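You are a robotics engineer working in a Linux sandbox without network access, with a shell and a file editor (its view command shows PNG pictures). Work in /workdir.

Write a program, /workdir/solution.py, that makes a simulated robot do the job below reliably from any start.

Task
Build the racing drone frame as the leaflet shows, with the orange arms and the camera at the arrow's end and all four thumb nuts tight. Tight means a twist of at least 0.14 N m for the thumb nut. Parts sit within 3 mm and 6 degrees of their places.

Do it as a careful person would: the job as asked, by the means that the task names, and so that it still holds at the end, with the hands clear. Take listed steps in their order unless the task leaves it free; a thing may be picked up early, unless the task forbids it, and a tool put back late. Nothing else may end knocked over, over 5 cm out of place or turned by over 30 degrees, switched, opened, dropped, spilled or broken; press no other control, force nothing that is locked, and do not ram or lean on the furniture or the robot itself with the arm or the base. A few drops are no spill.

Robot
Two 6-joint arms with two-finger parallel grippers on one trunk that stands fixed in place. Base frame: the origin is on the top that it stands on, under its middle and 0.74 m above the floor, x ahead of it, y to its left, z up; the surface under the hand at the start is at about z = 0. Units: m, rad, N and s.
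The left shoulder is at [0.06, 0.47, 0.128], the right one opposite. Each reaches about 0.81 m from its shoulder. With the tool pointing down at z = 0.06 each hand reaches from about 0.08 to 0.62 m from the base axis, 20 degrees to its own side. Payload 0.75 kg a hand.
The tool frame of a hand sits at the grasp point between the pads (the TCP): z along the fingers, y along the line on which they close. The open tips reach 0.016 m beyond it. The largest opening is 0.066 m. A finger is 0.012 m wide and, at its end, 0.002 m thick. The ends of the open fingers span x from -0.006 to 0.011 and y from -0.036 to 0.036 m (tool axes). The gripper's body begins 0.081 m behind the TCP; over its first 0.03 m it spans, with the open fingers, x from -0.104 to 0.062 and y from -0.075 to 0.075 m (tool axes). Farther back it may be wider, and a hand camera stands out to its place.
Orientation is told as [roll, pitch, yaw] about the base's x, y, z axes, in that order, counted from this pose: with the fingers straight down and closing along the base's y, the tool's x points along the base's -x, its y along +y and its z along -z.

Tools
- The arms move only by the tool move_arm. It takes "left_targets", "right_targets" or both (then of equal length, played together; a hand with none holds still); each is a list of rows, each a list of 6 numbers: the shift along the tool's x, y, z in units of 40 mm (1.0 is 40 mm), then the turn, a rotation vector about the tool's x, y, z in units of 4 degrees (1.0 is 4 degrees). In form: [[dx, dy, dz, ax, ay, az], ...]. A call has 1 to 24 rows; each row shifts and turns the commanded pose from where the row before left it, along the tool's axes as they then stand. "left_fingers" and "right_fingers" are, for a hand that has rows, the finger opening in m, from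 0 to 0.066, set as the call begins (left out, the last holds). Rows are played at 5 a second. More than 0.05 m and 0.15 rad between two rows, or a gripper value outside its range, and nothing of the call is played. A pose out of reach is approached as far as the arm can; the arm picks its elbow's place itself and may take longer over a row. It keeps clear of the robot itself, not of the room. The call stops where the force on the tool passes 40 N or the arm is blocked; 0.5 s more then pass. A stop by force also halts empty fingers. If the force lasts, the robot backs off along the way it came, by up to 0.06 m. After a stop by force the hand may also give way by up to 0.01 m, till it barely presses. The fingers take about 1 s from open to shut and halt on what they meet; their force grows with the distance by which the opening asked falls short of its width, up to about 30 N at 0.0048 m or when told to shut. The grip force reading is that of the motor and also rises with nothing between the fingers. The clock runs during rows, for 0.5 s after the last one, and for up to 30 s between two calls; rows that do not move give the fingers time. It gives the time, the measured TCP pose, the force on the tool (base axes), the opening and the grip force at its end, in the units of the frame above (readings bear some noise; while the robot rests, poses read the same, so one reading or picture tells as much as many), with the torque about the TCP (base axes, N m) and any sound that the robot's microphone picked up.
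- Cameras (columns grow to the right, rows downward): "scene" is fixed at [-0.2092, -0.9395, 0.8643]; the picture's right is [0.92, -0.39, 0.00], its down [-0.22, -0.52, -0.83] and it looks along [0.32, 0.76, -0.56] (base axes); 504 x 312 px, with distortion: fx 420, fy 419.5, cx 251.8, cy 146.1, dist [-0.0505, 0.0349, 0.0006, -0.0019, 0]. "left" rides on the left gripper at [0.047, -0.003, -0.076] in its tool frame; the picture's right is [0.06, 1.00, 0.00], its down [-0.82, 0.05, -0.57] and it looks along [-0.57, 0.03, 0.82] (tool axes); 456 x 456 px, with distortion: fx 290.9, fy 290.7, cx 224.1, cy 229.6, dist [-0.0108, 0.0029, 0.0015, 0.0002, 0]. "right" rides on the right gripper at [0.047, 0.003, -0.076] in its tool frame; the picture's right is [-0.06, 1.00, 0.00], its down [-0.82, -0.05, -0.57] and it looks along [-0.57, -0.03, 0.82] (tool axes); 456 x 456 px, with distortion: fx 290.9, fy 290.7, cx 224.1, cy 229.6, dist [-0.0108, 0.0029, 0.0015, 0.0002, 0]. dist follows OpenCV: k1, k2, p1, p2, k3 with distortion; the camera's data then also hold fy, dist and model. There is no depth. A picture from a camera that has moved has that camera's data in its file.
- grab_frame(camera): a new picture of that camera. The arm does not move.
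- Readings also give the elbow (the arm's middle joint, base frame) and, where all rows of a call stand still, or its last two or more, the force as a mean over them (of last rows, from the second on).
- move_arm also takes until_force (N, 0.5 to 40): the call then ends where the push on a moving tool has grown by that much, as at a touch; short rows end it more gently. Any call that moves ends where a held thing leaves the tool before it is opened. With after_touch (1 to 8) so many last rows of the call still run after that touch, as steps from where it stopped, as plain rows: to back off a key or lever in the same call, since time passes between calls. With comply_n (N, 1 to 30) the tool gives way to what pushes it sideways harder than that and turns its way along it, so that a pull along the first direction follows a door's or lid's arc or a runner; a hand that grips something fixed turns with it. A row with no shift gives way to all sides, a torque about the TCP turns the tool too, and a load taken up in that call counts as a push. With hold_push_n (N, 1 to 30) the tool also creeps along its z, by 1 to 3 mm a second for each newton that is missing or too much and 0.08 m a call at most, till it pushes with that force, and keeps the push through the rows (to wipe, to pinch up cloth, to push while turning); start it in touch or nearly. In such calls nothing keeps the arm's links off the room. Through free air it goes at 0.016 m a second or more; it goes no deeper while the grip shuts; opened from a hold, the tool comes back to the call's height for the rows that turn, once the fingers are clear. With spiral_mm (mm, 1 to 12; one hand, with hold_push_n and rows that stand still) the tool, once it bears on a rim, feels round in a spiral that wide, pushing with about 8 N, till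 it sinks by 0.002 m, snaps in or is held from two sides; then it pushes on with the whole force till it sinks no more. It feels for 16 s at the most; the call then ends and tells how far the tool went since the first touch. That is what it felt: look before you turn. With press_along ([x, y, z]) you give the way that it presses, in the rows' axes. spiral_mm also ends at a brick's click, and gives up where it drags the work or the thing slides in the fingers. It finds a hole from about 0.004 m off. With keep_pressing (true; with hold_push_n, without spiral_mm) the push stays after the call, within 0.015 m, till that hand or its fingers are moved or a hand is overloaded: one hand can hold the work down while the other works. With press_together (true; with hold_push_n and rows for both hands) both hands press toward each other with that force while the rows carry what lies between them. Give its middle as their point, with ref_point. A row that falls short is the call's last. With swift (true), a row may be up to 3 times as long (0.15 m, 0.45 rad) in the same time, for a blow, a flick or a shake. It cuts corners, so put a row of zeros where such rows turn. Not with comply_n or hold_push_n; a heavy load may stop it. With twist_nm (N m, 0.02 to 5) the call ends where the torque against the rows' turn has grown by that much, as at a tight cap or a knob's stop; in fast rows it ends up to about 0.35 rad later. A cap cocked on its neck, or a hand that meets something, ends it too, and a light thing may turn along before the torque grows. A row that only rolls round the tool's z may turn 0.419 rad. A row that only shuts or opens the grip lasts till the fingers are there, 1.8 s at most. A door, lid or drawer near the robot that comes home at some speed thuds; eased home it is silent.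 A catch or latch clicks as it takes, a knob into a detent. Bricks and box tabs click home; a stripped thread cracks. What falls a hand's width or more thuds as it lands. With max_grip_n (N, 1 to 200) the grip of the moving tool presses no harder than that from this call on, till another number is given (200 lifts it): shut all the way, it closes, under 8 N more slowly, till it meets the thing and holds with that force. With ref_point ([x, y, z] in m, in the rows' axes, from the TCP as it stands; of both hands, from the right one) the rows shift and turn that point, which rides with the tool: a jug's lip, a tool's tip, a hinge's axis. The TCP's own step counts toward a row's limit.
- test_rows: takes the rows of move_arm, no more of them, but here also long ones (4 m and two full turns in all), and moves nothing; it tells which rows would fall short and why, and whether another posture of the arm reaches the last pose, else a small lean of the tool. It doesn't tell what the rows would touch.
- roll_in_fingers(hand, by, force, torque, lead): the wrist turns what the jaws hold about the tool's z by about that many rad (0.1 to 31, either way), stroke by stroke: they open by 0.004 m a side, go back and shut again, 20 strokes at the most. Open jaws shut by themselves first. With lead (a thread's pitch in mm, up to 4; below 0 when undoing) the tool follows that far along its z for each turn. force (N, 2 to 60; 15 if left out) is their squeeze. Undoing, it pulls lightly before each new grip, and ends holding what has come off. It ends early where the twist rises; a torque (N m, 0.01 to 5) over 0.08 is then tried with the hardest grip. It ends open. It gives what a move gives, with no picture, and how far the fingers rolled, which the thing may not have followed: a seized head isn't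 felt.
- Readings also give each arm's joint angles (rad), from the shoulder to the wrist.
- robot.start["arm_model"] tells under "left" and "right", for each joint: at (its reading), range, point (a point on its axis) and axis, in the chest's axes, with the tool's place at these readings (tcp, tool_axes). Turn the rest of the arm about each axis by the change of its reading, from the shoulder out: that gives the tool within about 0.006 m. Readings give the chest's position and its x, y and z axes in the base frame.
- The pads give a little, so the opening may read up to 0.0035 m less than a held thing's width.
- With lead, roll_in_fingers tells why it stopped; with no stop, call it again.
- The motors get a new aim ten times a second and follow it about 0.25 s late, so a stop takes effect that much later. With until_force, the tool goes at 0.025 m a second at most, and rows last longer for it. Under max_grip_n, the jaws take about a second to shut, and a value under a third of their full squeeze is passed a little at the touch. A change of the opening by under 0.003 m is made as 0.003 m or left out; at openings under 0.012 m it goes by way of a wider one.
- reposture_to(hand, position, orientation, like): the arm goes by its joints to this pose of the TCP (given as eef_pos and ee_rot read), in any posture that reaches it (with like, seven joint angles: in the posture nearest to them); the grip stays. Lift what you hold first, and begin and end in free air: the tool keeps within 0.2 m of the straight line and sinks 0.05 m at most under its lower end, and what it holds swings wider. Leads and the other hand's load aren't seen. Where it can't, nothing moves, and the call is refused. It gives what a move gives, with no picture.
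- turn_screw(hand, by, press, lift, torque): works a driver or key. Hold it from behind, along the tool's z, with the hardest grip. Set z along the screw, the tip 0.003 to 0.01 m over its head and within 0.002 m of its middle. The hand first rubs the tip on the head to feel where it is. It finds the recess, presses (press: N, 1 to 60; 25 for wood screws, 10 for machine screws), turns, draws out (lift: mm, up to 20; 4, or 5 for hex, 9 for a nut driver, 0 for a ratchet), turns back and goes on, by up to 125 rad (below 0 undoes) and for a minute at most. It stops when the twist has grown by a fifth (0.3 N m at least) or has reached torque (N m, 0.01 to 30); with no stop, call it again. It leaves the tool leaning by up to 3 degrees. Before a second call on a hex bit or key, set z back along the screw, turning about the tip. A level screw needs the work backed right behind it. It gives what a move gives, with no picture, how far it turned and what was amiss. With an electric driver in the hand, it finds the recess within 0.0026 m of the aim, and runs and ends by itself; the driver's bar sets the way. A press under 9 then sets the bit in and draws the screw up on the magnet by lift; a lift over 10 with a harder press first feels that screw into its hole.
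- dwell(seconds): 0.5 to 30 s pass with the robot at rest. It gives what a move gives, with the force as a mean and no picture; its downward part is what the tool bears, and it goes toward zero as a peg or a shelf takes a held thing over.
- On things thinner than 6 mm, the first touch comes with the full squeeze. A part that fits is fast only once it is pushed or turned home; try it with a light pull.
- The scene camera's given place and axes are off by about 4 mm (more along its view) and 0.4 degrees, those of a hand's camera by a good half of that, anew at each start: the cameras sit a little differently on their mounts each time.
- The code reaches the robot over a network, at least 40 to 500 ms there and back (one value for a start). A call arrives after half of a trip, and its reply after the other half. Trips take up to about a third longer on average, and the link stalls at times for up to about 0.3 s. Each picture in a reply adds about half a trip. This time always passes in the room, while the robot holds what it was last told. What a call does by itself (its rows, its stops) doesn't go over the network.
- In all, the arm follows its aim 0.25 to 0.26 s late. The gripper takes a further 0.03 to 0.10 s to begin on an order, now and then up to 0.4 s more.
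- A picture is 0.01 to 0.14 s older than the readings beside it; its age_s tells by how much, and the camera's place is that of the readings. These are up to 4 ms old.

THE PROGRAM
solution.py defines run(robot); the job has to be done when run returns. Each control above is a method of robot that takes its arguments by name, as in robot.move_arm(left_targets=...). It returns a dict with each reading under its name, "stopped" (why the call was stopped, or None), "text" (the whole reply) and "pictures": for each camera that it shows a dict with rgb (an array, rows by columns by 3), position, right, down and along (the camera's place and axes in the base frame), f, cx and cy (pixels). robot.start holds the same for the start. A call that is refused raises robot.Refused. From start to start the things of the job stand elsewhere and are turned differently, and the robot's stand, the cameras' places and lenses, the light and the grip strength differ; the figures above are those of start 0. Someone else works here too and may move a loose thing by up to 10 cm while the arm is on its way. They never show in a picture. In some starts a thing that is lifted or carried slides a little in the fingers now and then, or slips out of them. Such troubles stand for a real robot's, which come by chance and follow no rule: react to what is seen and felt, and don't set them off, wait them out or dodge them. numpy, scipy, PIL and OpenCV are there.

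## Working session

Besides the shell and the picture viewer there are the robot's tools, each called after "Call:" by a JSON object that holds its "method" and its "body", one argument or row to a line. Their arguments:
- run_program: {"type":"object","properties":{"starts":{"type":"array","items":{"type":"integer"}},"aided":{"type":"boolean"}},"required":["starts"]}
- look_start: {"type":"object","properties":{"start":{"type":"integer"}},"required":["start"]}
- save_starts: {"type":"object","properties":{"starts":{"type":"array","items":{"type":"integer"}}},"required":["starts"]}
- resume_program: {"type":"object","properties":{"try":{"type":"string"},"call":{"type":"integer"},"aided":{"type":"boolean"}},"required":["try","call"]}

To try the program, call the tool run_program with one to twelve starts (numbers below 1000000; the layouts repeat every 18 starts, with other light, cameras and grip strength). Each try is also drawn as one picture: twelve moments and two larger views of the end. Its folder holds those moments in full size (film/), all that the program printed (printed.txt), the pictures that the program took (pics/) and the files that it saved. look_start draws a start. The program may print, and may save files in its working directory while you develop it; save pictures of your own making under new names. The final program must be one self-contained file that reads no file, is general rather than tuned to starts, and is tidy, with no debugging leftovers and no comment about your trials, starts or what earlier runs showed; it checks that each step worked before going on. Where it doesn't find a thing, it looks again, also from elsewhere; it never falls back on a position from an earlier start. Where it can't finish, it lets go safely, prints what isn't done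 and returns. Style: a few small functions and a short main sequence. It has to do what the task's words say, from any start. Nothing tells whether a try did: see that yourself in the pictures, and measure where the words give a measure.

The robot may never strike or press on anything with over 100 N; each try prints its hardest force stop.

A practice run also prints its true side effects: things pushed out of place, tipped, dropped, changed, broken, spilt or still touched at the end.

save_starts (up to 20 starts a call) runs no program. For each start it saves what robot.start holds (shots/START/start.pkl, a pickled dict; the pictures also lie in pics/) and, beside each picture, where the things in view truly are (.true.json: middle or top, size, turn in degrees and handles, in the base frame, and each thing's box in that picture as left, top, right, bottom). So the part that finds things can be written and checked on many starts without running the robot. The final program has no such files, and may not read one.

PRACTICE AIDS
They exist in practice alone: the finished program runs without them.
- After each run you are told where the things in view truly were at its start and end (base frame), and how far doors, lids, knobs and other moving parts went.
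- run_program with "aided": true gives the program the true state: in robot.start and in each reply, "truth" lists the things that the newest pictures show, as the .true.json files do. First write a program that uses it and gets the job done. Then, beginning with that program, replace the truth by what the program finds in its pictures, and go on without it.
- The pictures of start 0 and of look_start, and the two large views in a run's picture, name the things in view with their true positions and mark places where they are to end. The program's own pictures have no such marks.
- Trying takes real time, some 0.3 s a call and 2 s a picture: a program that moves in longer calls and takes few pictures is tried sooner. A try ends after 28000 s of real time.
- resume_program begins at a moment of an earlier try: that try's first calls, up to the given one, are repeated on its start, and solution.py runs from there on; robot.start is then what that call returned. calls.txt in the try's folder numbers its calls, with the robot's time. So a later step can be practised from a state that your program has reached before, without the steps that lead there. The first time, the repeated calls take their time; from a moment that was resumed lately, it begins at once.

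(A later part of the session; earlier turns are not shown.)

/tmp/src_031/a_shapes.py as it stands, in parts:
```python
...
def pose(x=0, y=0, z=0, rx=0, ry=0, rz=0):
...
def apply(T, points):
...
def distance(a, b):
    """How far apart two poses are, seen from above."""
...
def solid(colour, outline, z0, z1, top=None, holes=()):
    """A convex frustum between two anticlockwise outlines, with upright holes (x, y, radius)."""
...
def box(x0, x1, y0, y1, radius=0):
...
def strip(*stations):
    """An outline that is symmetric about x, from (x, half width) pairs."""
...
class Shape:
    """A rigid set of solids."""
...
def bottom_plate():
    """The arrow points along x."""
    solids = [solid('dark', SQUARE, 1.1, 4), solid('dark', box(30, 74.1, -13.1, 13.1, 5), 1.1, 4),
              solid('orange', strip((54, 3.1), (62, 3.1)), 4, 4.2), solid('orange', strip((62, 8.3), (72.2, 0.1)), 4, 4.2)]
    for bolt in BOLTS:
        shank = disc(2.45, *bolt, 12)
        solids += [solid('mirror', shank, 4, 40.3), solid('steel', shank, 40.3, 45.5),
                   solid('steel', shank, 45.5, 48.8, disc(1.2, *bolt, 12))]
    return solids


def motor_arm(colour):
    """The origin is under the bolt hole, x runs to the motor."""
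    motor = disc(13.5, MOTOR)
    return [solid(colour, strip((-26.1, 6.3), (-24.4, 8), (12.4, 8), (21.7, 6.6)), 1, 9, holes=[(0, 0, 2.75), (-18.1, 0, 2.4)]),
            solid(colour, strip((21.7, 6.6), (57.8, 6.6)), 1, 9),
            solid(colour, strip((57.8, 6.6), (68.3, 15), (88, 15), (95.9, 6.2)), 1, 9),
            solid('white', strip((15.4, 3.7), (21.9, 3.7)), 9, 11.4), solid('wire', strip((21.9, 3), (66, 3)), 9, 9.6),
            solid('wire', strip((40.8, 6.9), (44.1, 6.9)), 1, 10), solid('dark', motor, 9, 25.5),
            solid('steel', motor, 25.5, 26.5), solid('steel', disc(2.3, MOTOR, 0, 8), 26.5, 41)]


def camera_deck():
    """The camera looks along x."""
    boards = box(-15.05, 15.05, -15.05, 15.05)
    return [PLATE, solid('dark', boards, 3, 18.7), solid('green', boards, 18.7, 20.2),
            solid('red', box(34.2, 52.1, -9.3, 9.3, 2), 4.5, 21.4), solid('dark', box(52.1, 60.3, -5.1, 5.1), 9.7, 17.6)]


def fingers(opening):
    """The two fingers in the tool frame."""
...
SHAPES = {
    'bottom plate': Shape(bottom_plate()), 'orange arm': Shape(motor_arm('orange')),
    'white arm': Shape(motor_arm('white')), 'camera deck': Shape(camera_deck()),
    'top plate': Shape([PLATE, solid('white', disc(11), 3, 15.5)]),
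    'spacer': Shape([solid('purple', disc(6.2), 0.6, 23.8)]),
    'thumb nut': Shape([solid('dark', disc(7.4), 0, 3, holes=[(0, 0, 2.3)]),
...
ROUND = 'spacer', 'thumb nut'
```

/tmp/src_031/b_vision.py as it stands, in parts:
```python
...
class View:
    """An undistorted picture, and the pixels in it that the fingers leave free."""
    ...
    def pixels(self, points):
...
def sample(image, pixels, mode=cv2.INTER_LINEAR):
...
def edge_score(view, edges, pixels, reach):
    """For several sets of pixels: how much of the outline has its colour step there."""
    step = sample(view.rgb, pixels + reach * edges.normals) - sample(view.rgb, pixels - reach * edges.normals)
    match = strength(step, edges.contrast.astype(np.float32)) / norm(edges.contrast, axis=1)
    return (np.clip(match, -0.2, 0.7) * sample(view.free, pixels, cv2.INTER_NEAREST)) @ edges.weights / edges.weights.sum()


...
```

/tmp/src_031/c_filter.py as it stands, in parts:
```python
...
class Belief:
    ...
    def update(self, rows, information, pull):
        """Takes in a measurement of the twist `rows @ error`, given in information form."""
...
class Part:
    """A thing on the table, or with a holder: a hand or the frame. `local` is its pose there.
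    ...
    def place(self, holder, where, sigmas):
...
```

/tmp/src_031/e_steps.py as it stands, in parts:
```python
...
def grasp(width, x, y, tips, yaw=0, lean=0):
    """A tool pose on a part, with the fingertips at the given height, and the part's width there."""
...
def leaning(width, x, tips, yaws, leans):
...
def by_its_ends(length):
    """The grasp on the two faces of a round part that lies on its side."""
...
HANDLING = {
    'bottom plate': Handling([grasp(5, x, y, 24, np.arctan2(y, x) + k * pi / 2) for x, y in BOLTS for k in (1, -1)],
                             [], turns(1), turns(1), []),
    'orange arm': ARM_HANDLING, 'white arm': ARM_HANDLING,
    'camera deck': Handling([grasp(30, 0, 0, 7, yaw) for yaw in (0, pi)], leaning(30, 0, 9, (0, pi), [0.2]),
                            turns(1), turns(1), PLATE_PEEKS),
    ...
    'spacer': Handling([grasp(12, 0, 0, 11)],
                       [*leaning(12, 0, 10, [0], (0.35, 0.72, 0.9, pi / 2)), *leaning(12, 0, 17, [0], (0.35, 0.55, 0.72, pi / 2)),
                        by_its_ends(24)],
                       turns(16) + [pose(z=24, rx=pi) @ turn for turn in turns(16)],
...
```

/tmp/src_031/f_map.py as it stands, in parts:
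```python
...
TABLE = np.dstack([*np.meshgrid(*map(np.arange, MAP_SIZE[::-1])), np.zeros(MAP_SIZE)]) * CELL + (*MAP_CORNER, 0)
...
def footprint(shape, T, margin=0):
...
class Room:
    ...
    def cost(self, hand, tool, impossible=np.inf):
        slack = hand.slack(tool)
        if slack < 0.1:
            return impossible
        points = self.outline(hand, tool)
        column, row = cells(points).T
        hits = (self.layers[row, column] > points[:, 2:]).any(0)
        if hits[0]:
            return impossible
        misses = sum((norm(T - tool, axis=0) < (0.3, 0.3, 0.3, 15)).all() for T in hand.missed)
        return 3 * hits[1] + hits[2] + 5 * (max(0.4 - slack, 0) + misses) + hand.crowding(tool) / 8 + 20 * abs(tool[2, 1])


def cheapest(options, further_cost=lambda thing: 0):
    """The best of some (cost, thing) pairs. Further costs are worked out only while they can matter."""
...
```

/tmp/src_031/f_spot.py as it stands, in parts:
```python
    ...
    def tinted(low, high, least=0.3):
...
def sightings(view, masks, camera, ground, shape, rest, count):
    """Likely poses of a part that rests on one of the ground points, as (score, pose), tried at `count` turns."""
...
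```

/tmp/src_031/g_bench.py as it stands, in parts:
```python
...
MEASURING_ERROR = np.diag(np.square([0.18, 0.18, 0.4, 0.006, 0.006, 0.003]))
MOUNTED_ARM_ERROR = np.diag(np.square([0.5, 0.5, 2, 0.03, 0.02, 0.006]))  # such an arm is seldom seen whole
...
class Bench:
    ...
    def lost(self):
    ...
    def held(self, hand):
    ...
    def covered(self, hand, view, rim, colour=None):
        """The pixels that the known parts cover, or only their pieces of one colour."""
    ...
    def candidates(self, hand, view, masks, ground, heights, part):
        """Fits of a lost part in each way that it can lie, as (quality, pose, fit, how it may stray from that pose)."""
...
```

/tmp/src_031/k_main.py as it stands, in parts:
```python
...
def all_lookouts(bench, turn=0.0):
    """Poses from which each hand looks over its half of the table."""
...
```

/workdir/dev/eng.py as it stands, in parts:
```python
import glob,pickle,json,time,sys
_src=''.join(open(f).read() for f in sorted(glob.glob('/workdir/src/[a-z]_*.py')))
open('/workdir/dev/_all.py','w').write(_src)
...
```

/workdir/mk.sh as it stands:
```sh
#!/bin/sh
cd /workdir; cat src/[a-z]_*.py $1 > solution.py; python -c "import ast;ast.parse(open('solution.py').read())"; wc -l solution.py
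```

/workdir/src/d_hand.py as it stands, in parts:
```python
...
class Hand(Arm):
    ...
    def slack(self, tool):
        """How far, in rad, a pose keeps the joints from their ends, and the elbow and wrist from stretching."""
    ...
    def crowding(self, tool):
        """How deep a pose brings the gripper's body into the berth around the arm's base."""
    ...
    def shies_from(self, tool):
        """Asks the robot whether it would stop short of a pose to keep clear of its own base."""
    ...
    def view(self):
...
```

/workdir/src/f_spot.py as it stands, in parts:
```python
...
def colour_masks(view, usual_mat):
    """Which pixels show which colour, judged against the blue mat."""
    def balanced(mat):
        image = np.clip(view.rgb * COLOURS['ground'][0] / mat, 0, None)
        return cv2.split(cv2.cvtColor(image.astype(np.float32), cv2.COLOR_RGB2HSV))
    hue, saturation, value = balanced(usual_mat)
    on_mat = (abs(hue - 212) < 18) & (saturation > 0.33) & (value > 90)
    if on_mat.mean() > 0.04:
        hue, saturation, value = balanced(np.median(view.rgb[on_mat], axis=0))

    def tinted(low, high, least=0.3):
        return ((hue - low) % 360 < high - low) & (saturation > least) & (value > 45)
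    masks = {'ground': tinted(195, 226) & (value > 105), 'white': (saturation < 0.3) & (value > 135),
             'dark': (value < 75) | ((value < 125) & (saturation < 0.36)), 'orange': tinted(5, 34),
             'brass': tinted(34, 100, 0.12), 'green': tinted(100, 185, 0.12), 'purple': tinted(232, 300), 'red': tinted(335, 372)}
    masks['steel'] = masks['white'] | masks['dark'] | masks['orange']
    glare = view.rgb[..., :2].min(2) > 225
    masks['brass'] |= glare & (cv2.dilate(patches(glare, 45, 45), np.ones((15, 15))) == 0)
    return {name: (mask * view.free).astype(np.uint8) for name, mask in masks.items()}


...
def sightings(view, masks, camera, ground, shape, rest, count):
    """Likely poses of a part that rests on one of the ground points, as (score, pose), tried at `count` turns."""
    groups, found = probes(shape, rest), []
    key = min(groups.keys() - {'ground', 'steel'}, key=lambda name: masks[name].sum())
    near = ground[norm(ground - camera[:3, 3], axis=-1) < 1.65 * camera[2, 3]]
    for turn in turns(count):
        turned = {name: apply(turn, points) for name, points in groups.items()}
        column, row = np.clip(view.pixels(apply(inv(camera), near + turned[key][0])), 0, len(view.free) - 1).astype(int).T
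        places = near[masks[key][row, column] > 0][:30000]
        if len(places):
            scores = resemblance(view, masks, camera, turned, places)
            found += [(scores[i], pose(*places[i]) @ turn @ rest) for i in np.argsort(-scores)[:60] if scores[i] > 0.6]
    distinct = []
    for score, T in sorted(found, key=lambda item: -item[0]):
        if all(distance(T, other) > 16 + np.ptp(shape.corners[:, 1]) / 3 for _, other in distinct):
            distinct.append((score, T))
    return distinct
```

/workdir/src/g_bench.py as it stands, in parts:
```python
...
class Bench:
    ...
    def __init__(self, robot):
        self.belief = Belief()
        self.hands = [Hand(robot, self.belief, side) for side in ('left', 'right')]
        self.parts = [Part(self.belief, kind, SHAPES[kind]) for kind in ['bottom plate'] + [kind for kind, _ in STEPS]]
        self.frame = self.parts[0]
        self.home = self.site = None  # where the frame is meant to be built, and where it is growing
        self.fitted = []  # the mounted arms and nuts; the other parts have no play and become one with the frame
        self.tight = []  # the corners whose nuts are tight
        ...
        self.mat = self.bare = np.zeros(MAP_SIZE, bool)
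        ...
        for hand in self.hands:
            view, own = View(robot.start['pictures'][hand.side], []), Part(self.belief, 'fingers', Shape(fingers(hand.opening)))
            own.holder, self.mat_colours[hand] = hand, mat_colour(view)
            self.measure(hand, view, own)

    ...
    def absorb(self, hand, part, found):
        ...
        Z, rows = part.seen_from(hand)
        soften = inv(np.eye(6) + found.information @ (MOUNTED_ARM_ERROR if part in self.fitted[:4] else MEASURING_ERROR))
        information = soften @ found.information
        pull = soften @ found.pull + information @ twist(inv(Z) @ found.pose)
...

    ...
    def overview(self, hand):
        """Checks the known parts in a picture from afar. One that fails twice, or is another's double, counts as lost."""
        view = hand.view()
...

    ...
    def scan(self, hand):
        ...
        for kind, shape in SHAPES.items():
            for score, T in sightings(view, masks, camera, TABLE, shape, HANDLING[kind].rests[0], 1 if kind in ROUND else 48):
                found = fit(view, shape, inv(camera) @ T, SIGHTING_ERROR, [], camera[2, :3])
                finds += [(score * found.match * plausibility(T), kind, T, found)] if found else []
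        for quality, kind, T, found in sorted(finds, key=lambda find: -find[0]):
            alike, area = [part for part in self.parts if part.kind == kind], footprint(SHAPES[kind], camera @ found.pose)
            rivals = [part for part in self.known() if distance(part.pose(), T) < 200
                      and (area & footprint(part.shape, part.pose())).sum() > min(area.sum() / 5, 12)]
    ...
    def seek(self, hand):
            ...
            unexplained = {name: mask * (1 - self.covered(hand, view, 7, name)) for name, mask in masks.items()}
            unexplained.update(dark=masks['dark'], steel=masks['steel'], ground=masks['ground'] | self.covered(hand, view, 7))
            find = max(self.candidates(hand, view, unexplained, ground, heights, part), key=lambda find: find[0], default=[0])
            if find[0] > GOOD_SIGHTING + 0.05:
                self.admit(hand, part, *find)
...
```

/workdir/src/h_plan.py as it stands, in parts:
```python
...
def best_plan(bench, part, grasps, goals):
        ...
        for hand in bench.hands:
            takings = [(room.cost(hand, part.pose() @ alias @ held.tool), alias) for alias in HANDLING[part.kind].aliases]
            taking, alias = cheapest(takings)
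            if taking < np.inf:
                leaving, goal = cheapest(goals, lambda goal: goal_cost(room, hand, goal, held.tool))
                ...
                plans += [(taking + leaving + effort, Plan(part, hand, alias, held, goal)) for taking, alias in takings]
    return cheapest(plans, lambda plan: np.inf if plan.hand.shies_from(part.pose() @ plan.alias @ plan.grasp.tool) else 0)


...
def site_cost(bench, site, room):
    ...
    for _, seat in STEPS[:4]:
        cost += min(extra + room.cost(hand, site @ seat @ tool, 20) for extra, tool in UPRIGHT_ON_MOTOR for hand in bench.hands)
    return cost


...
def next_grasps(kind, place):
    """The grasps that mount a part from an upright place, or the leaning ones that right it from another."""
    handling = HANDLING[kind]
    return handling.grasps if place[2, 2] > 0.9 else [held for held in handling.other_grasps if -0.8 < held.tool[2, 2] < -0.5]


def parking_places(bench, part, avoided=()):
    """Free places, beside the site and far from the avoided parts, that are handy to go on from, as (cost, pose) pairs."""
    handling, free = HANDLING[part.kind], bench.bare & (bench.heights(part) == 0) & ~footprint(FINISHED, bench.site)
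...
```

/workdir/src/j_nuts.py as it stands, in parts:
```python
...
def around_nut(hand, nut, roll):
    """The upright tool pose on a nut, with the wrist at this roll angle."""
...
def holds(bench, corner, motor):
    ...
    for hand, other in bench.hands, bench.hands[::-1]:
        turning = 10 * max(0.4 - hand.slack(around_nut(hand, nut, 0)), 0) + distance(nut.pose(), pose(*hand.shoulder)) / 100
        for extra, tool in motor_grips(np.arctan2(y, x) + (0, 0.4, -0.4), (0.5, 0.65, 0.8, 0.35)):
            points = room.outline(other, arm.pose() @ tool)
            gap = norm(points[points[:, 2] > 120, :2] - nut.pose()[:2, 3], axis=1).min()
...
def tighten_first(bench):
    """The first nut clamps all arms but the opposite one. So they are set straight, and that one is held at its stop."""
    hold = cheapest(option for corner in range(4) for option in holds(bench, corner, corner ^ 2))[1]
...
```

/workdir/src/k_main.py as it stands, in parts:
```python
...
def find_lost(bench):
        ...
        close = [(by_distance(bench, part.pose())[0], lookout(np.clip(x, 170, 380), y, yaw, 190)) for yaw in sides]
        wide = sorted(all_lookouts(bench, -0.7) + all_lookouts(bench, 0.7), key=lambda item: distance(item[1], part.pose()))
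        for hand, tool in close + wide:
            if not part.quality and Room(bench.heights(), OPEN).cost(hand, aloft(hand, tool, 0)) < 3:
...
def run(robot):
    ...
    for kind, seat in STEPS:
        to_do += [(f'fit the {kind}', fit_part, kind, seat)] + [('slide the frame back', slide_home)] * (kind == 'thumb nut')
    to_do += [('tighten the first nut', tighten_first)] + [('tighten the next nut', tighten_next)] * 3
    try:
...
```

```bash
cd /workdir; cp -r src /tmp/src_038; cat > /tmp/wrapl.py <<'EOF'
import re
def sub(fn, a, b):
    p='/workdir/src/'+fn; s=open(p).read(); assert s.count(a)==1,(fn,a,s.count(a)); open(p,'w').write(s.replace(a,b))
sub('a_shapes.py', """              solid('orange', strip((54, 3.1), (62, 3.1)), 4, 4.2), solid('orange', strip((62, 8.3), (72.2, 0.1)), 4, 4.2)]""",
"""              solid('orange', strip((54, 3.1), (62, 3.1)), 4, 4.2),
              solid('orange', strip((62, 8.3), (72.2, 0.1)), 4, 4.2)]""")
sub('a_shapes.py', """    return [solid(colour, strip((-26.1, 6.3), (-24.4, 8), (12.4, 8), (21.7, 6.6)), 1, 9, holes=[(0, 0, 2.75), (-18.1, 0, 2.4)]),""",
"""    return [solid(colour, strip((-26.1, 6.3), (-24.4, 8), (12.4, 8), (21.7, 6.6)), 1, 9,
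                  holes=[(0, 0, 2.75), (-18.1, 0, 2.4)]),""")
sub('a_shapes.py', """            solid('red', box(34.2, 52.1, -9.3, 9.3, 2), 4.5, 21.4), solid('dark', box(52.1, 60.3, -5.1, 5.1), 9.7, 17.6)]""",
"""            solid('red', box(34.2, 52.1, -9.3, 9.3, 2), 4.5, 21.4),
            solid('dark', box(52.1, 60.3, -5.1, 5.1), 9.7, 17.6)]""")
sub('b_vision.py', """    return (np.clip(match, -0.2, 0.7) * sample(view.free, pixels, cv2.INTER_NEAREST)) @ edges.weights / edges.weights.sum()""",
"""    shown = sample(view.free, pixels, cv2.INTER_NEAREST)
    return (np.clip(match, -0.2, 0.7) * shown) @ edges.weights / edges.weights.sum()""")
sub('e_steps.py', """                       [*leaning(12, 0, 10, [0], (0.35, 0.72, 0.9, pi / 2)), *leaning(12, 0, 17, [0], (0.35, 0.55, 0.72, pi / 2)),
                        by_its_ends(24)],""",
"""                       [*leaning(12, 0, 10, [0], (0.35, 0.72, 0.9, pi / 2)),
                        *leaning(12, 0, 17, [0], (0.35, 0.55, 0.72, pi / 2)), by_its_ends(24)],""")
sub('f_map.py', """        return 3 * hits[1] + hits[2] + 5 * (max(0.4 - slack, 0) + misses) + hand.crowding(tool) / 8 + 20 * abs(tool[2, 1])""",
"""        strain = 5 * (max(0.4 - slack, 0) + misses) + hand.crowding(tool) / 8
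        return 3 * hits[1] + hits[2] + strain + 20 * abs(tool[2, 1])""")
sub('f_spot.py', """             'brass': tinted(34, 100, 0.12), 'green': tinted(100, 185, 0.12), 'purple': tinted(232, 300), 'red': tinted(335, 372)}""",
"""             'brass': tinted(34, 100, 0.12), 'green': tinted(100, 185, 0.12), 'purple': tinted(232, 300),
             'red': tinted(335, 372)}""")
sub('f_spot.py', """        column, row = np.clip(view.pixels(apply(inv(camera), near + turned[key][0])), 0, len(view.free) - 1).astype(int).T""",
"""        pixels = view.pixels(apply(inv(camera), near + turned[key][0]))
        column, row = np.clip(pixels, 0, len(view.free) - 1).astype(int).T""")
sub('g_bench.py', """            view, own = View(robot.start['pictures'][hand.side], []), Part(self.belief, 'fingers', Shape(fingers(hand.opening)))
""", """            view = View(robot.start['pictures'][hand.side], [])
            own = Part(self.belief, 'fingers', Shape(fingers(hand.opening)))
""")
sub('g_bench.py', """        soften = inv(np.eye(6) + found.information @ (MOUNTED_ARM_ERROR if part in self.fitted[:4] else MEASURING_ERROR))
""", """        error = MOUNTED_ARM_ERROR if part in self.fitted[:4] else MEASURING_ERROR
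        soften = inv(np.eye(6) + found.information @ error)
""")
sub('g_bench.py', '''"""Checks the known parts in a picture from afar. One that fails twice, or is another's double, counts as lost."""''',
'''"""Checks the known parts in a picture from afar. One that fails twice, or is another's double, is lost."""''')
sub('g_bench.py', """            for score, T in sightings(view, masks, camera, TABLE, shape, HANDLING[kind].rests[0], 1 if kind in ROUND else 48):
""", """            upright, count = HANDLING[kind].rests[0], 1 if kind in ROUND else 48
            for score, T in sightings(view, masks, camera, TABLE, shape, upright, count):
""")
sub('g_bench.py', """            alike, area = [part for part in self.parts if part.kind == kind], footprint(SHAPES[kind], camera @ found.pose)
""", """            alike = [part for part in self.parts if part.kind == kind]
            area = footprint(SHAPES[kind], camera @ found.pose)
""")
sub('g_bench.py', """            unexplained.update(dark=masks['dark'], steel=masks['steel'], ground=masks['ground'] | self.covered(hand, view, 7))
            find = max(self.candidates(hand, view, unexplained, ground, heights, part), key=lambda find: find[0], default=[0])
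""", """            unexplained.update(dark=masks['dark'], steel=masks['steel'])
            unexplained['ground'] = masks['ground'] | self.covered(hand, view, 7)
            finds = self.candidates(hand, view, unexplained, ground, heights, part)
            find = max(finds, key=lambda find: find[0], default=[0])
""")
sub('h_plan.py', """            takings = [(room.cost(hand, part.pose() @ alias @ held.tool), alias) for alias in HANDLING[part.kind].aliases]
""", """            takings = [(room.cost(hand, part.pose() @ alias @ held.tool), alias)
                       for alias in HANDLING[part.kind].aliases]
""")
sub('h_plan.py', """    return cheapest(plans, lambda plan: np.inf if plan.hand.shies_from(part.pose() @ plan.alias @ plan.grasp.tool) else 0)
""", """
    def refusal(plan):
        return np.inf if plan.hand.shies_from(part.pose() @ plan.alias @ plan.grasp.tool) else 0
    return cheapest(plans, refusal)
""")
sub('h_plan.py', """        cost += min(extra + room.cost(hand, site @ seat @ tool, 20) for extra, tool in UPRIGHT_ON_MOTOR for hand in bench.hands)
""", """        cost += min(extra + room.cost(hand, site @ seat @ tool, 20)
                    for extra, tool in UPRIGHT_ON_MOTOR for hand in bench.hands)
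""")
sub('h_plan.py', """    handling = HANDLING[kind]
    return handling.grasps if place[2, 2] > 0.9 else [held for held in handling.other_grasps if -0.8 < held.tool[2, 2] < -0.5]
""", """    if place[2, 2] > 0.9:
        return HANDLING[kind].grasps
    return [held for held in HANDLING[kind].other_grasps if -0.8 < held.tool[2, 2] < -0.5]
""")
sub('h_plan.py', '''"""Free places, beside the site and far from the avoided parts, that are handy to go on from, as (cost, pose) pairs."""''',
'''"""Free and handy places beside the site and far from the avoided parts, as (cost, pose) pairs."""''')
sub('j_nuts.py', """        turning = 10 * max(0.4 - hand.slack(around_nut(hand, nut, 0)), 0) + distance(nut.pose(), pose(*hand.shoulder)) / 100
""", """        turning = 10 * max(0.4 - hand.slack(around_nut(hand, nut, 0)), 0)
        turning += distance(nut.pose(), pose(*hand.shoulder)) / 100
""")
sub('j_nuts.py', '''"""The first nut clamps all arms but the opposite one. So they are set straight, and that one is held at its stop."""''',
'''"""The first nut clamps all arms but the opposite one. They are set straight, and that one is held at its stop."""''')
sub('k_main.py', """        wide = sorted(all_lookouts(bench, -0.7) + all_lookouts(bench, 0.7), key=lambda item: distance(item[1], part.pose()))
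""", """        wide = all_lookouts(bench, -0.7) + all_lookouts(bench, 0.7)
        wide.sort(key=lambda item: distance(item[1], part.pose()))
""")
sub('k_main.py', """        to_do += [(f'fit the {kind}', fit_part, kind, seat)] + [('slide the frame back', slide_home)] * (kind == 'thumb nut')
""", """        to_do.append((f'fit the {kind}', fit_part, kind, seat))
        if kind == 'thumb nut':
            to_do.append(('slide the frame back', slide_home))
""")
EOF
python /tmp/wrapl.py && awk 'length>120{print FILENAME":"FNR": "length}' src/*.py; cat dev/wrap.py | head -80
```

```text
# ---- dev only
import pickle, time, traceback, sys
np.set_printoptions(precision=2,suppress=True,linewidth=170)
class Rec:
    def __init__(s,robot): s.r=robot; s.start=robot.start; s.log=[]; s.Refused=robot.Refused; s.t0=time.time()
    def __getattr__(s,name):
        f=getattr(s.r,name)
        def g(**k):
            r=f(**k); s.log.append((name,k,r))
            if r.get('stopped') and 'torque grew' not in r['stopped']: ev('STOP',r['stopped'][:150])
            return r
        return g
    def dump(s):
        pickle.dump((s.start,s.log),open('log.pkl','wb')); print('calls',len(s.log),'pics',sum(e[0]=='grab_frame' for e in s.log),'real',round(time.time()-s.t0),'cpu',round(time.process_time()))
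EV=[]; REC=[None]
def fmt(x):
    if isinstance(x,np.ndarray) and x.shape==(4,4): x=twist(x); return '(%.1f %.1f %.1f|%.2f %.2f %.2f)'%tuple(x)
    if isinstance(x,Part): return x.kind+'#%d'%(x.at.start//6-6)
    if isinstance(x,Hand): return x.side
    if isinstance(x,Plan): return 'plan(%s %s at %s grasp %s goal %s)'%(fmt(x.part),x.hand.side,fmt(x.part.pose()),fmt(x.grasp.tool),fmt(x.goal))
    if isinstance(x,Hold): return 'c%d %s motor %d lean %.2f yaw %.2f'%(x.corner,x.hand.side,x.motor,np.arccos(-x.tool[2,2]),np.arctan2(-x.tool[0,1],x.tool[1,1]))
    if isinstance(x,(Bench,View)) or callable(x): return ''
    if isinstance(x,list): return '['+' '.join(map(fmt,x))+']'
    return '%.3f'%x if isinstance(x,float) else str(x)
def ev(*a): EV.append('%4d '%(len(REC[0].log) if REC[0] else 0)+' '.join(map(fmt,a)))
def traced(name,show=False):
    f=globals()[name]
    def g(*a,**k):
        if not show: ev('>',name,*a)
        try: r=f(*a,**k)
        except (Setback,Trouble) as e: ev('!',name,e); raise
        if show: ev('<',name,*a[1:],'=',r)
        return r
    globals()[name]=g
for n in 'pick put mount thread_on press_home let_go park fit_part tighten straighten grip_motor slide_home run_down screw_down free_hands place_plate grip_nut'.split(): traced(n)
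for n in 'long_stroke firm_stroke idle_torque choose_site thread_on swing_of'.split(): traced(n,True)
_measure,_loosen,_scan,_settle=Bench.measure,Belief.loosen,Bench.scan,Hand.settle
def measure(s,hand,view,part,insist=False):
    Z0=part.seen_from(hand)[0]; m=_measure(s,hand,view,part,insist)
    if insist or (m is not None and m<GOOD_MATCH and sys._getframe(1).f_code.co_name=='watch' and False):
        d=twist(inv(Z0)@part.seen_from(hand)[0]); ev('     see',hand.side[0],part,m,'moved %.1f %.1f %.1f|%.0f %.0f %.0f'%(*d[:3],*d[3:]*1e3))
    return m
def loosen(s,member,*a,**k):
    if sys._getframe(1).f_code.co_name=='absorb': ev('     SURPRISE',member)
    _loosen(s,member,*a,**k)
def scan(s,hand):
    _scan(s,hand); ev('scan',hand,hand.pose(),'lost:',s.lost())
_seek=Bench.seek
def seek(s,hand):
    was=s.lost(); _seek(s,hand); ev('seek',hand,hand.pose(),'lost:',s.lost(),'found:',[[p,p.pose(),p.quality] for p in was if p.quality])
Bench.seek=seek
def settle(s,goal,tol):
    n=len(REC[0].log)
    try: _settle(s,goal,tol)
    finally: ev('     settle',len(REC[0].log)-n,norm((goal-s.pose())[:3,3]),(inv(goal)@s.pose())[:3,3].round(1),twist(inv(goal)@s.pose())[3:].round(2))
Bench.measure,Belief.loosen,Bench.scan,Hand.settle=measure,loosen,scan,settle
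_offset=Bench.offset
def offset(s,part,seat):
    r=_offset(s,part,seat)
    if sys._getframe(1).f_code.co_name in('press_home',): ev('     offset',part,r.round(3))
    return r
Bench.offset=offset
_run=run
def run(robot):
    robot=REC[0]=Rec(robot)
    try: _run(robot)
    except Exception: traceback.print_exc(limit=-4)
    open('events.txt','w').write('\n'.join(EV)+'\n'); robot.dump()
```

```bash
cd /workdir; export OMP_NUM_THREADS=1 OPENBLAS_NUM_THREADS=1; (timeout 500 python dev/dry.py 16 13 3 > /tmp/dry_a.txt 2>&1 &) ; timeout 500 python dev/dry.py 0 7 11 > /tmp/dry_b.txt 2>&1; sleep 10; tail -n 12 /tmp/dry_a.txt /tmp/dry_b.txt | cut -c1-200
```

```text
==> /tmp/dry_a.txt <==
The frame is built and its four thumb nuts are tight.
16 cpu 24 calls 684 rows 2429 pics 208 tests 1 site [220.  15.   0.] r:top r r:bot r l8 l:ora l l4 l6 l4 r6 r4 r7 r4 r:spa r r5 r6 r4 r7 r4 r5 |c3l m1 0.65/4.6 |c0l m2 0.65/4.8 |c2r m0 0.65/4.9 |c1r m
The frame is built and its four thumb nuts are tight.
13 cpu 24 calls 690 rows 2470 pics 208 tests 3 site [220.  15.   0.] r:cam r l:top l l:bot l l8 l4 l6 l4 r6 l8 l6 r4 r:spa r r5 l7 r4 r7 r4 r5 |c3l m1 0.65/4.6 |c0l m2 0.65/4.8 |c1r m3 0.65/5.1 |c2r m
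The frame is built and its four thumb nuts are tight.
3 cpu 32 calls 715 rows 2650 pics 218 tests 1 site [220.   15.    3.1] r:spa r l:spa l r:spa r l:bot l l6 l:ora l l4 l8 l4 l7 l7 r5 r4 r7 l7 r4 l4 r4 r:thu r l6 |c1l m3 0.65/4.6 |c2l m0 0.65/4.8 |c0r 

==> /tmp/dry_b.txt <==
The frame is built and its four thumb nuts are tight.
0 cpu 25 calls 674 rows 2383 pics 203 tests 0 site [220.   15.   -1.6] l:cam l l:top l l:bot l l4 l6 l4 l8 l7 r7 r8 r5 r4 l7 r7 r4 r5 r4 |c2l m0 0.65/4.6 |c3l m1 0.65/4.8 |c1r m3 0.65/4.9 |c0r m2 0.65
The frame is built and its four thumb nuts are tight.
7 cpu 26 calls 689 rows 2441 pics 208 tests 0 site [220.  15.   0.] l:cam l r:thu r l:bot l l8 l4 l6 l4 l7 l8 r7 r4 r:spa r r5 l7 r4 r7 r4 r5 |c3l m1 0.65/4.6 |c0l m2 0.65/4.8 |c2r m0 0.65/4.9 |c1r m3
The frame is built and its four thumb nuts are tight.
11 cpu 32 calls 689 rows 2505 pics 208 tests 2 site [220.  15.   0.] r:cam r l:top l r:thu r l:bot l l8 l4 l6 l4 r6 r4 l6 l7 l4 l7 r4 r7 r4 r5 |c3l m1 0.65/4.6 |c0l m2 0.65/4.8 |c2r m0 0.65/4.9 |c1r m
```

```bash
cd /workdir; ./mk.sh; grep -n -E "open\(|pickle|truth|import " solution.py; grep -n -i -E "start [0-9]|trial|earlier run|debug" solution.py; cp solution.py /tmp/solution_039.py; rm -rf /tmp/src_039; cp -r src /tmp/src_039
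```

```text
1760 solution.py
7:from collections import namedtuple
8:from contextlib import suppress
9:from itertools import combinations
11:import cv2
12:import numpy as np
13:from numpy import pi
14:from numpy.linalg import inv, norm
15:from scipy.spatial.transform import Rotation
```

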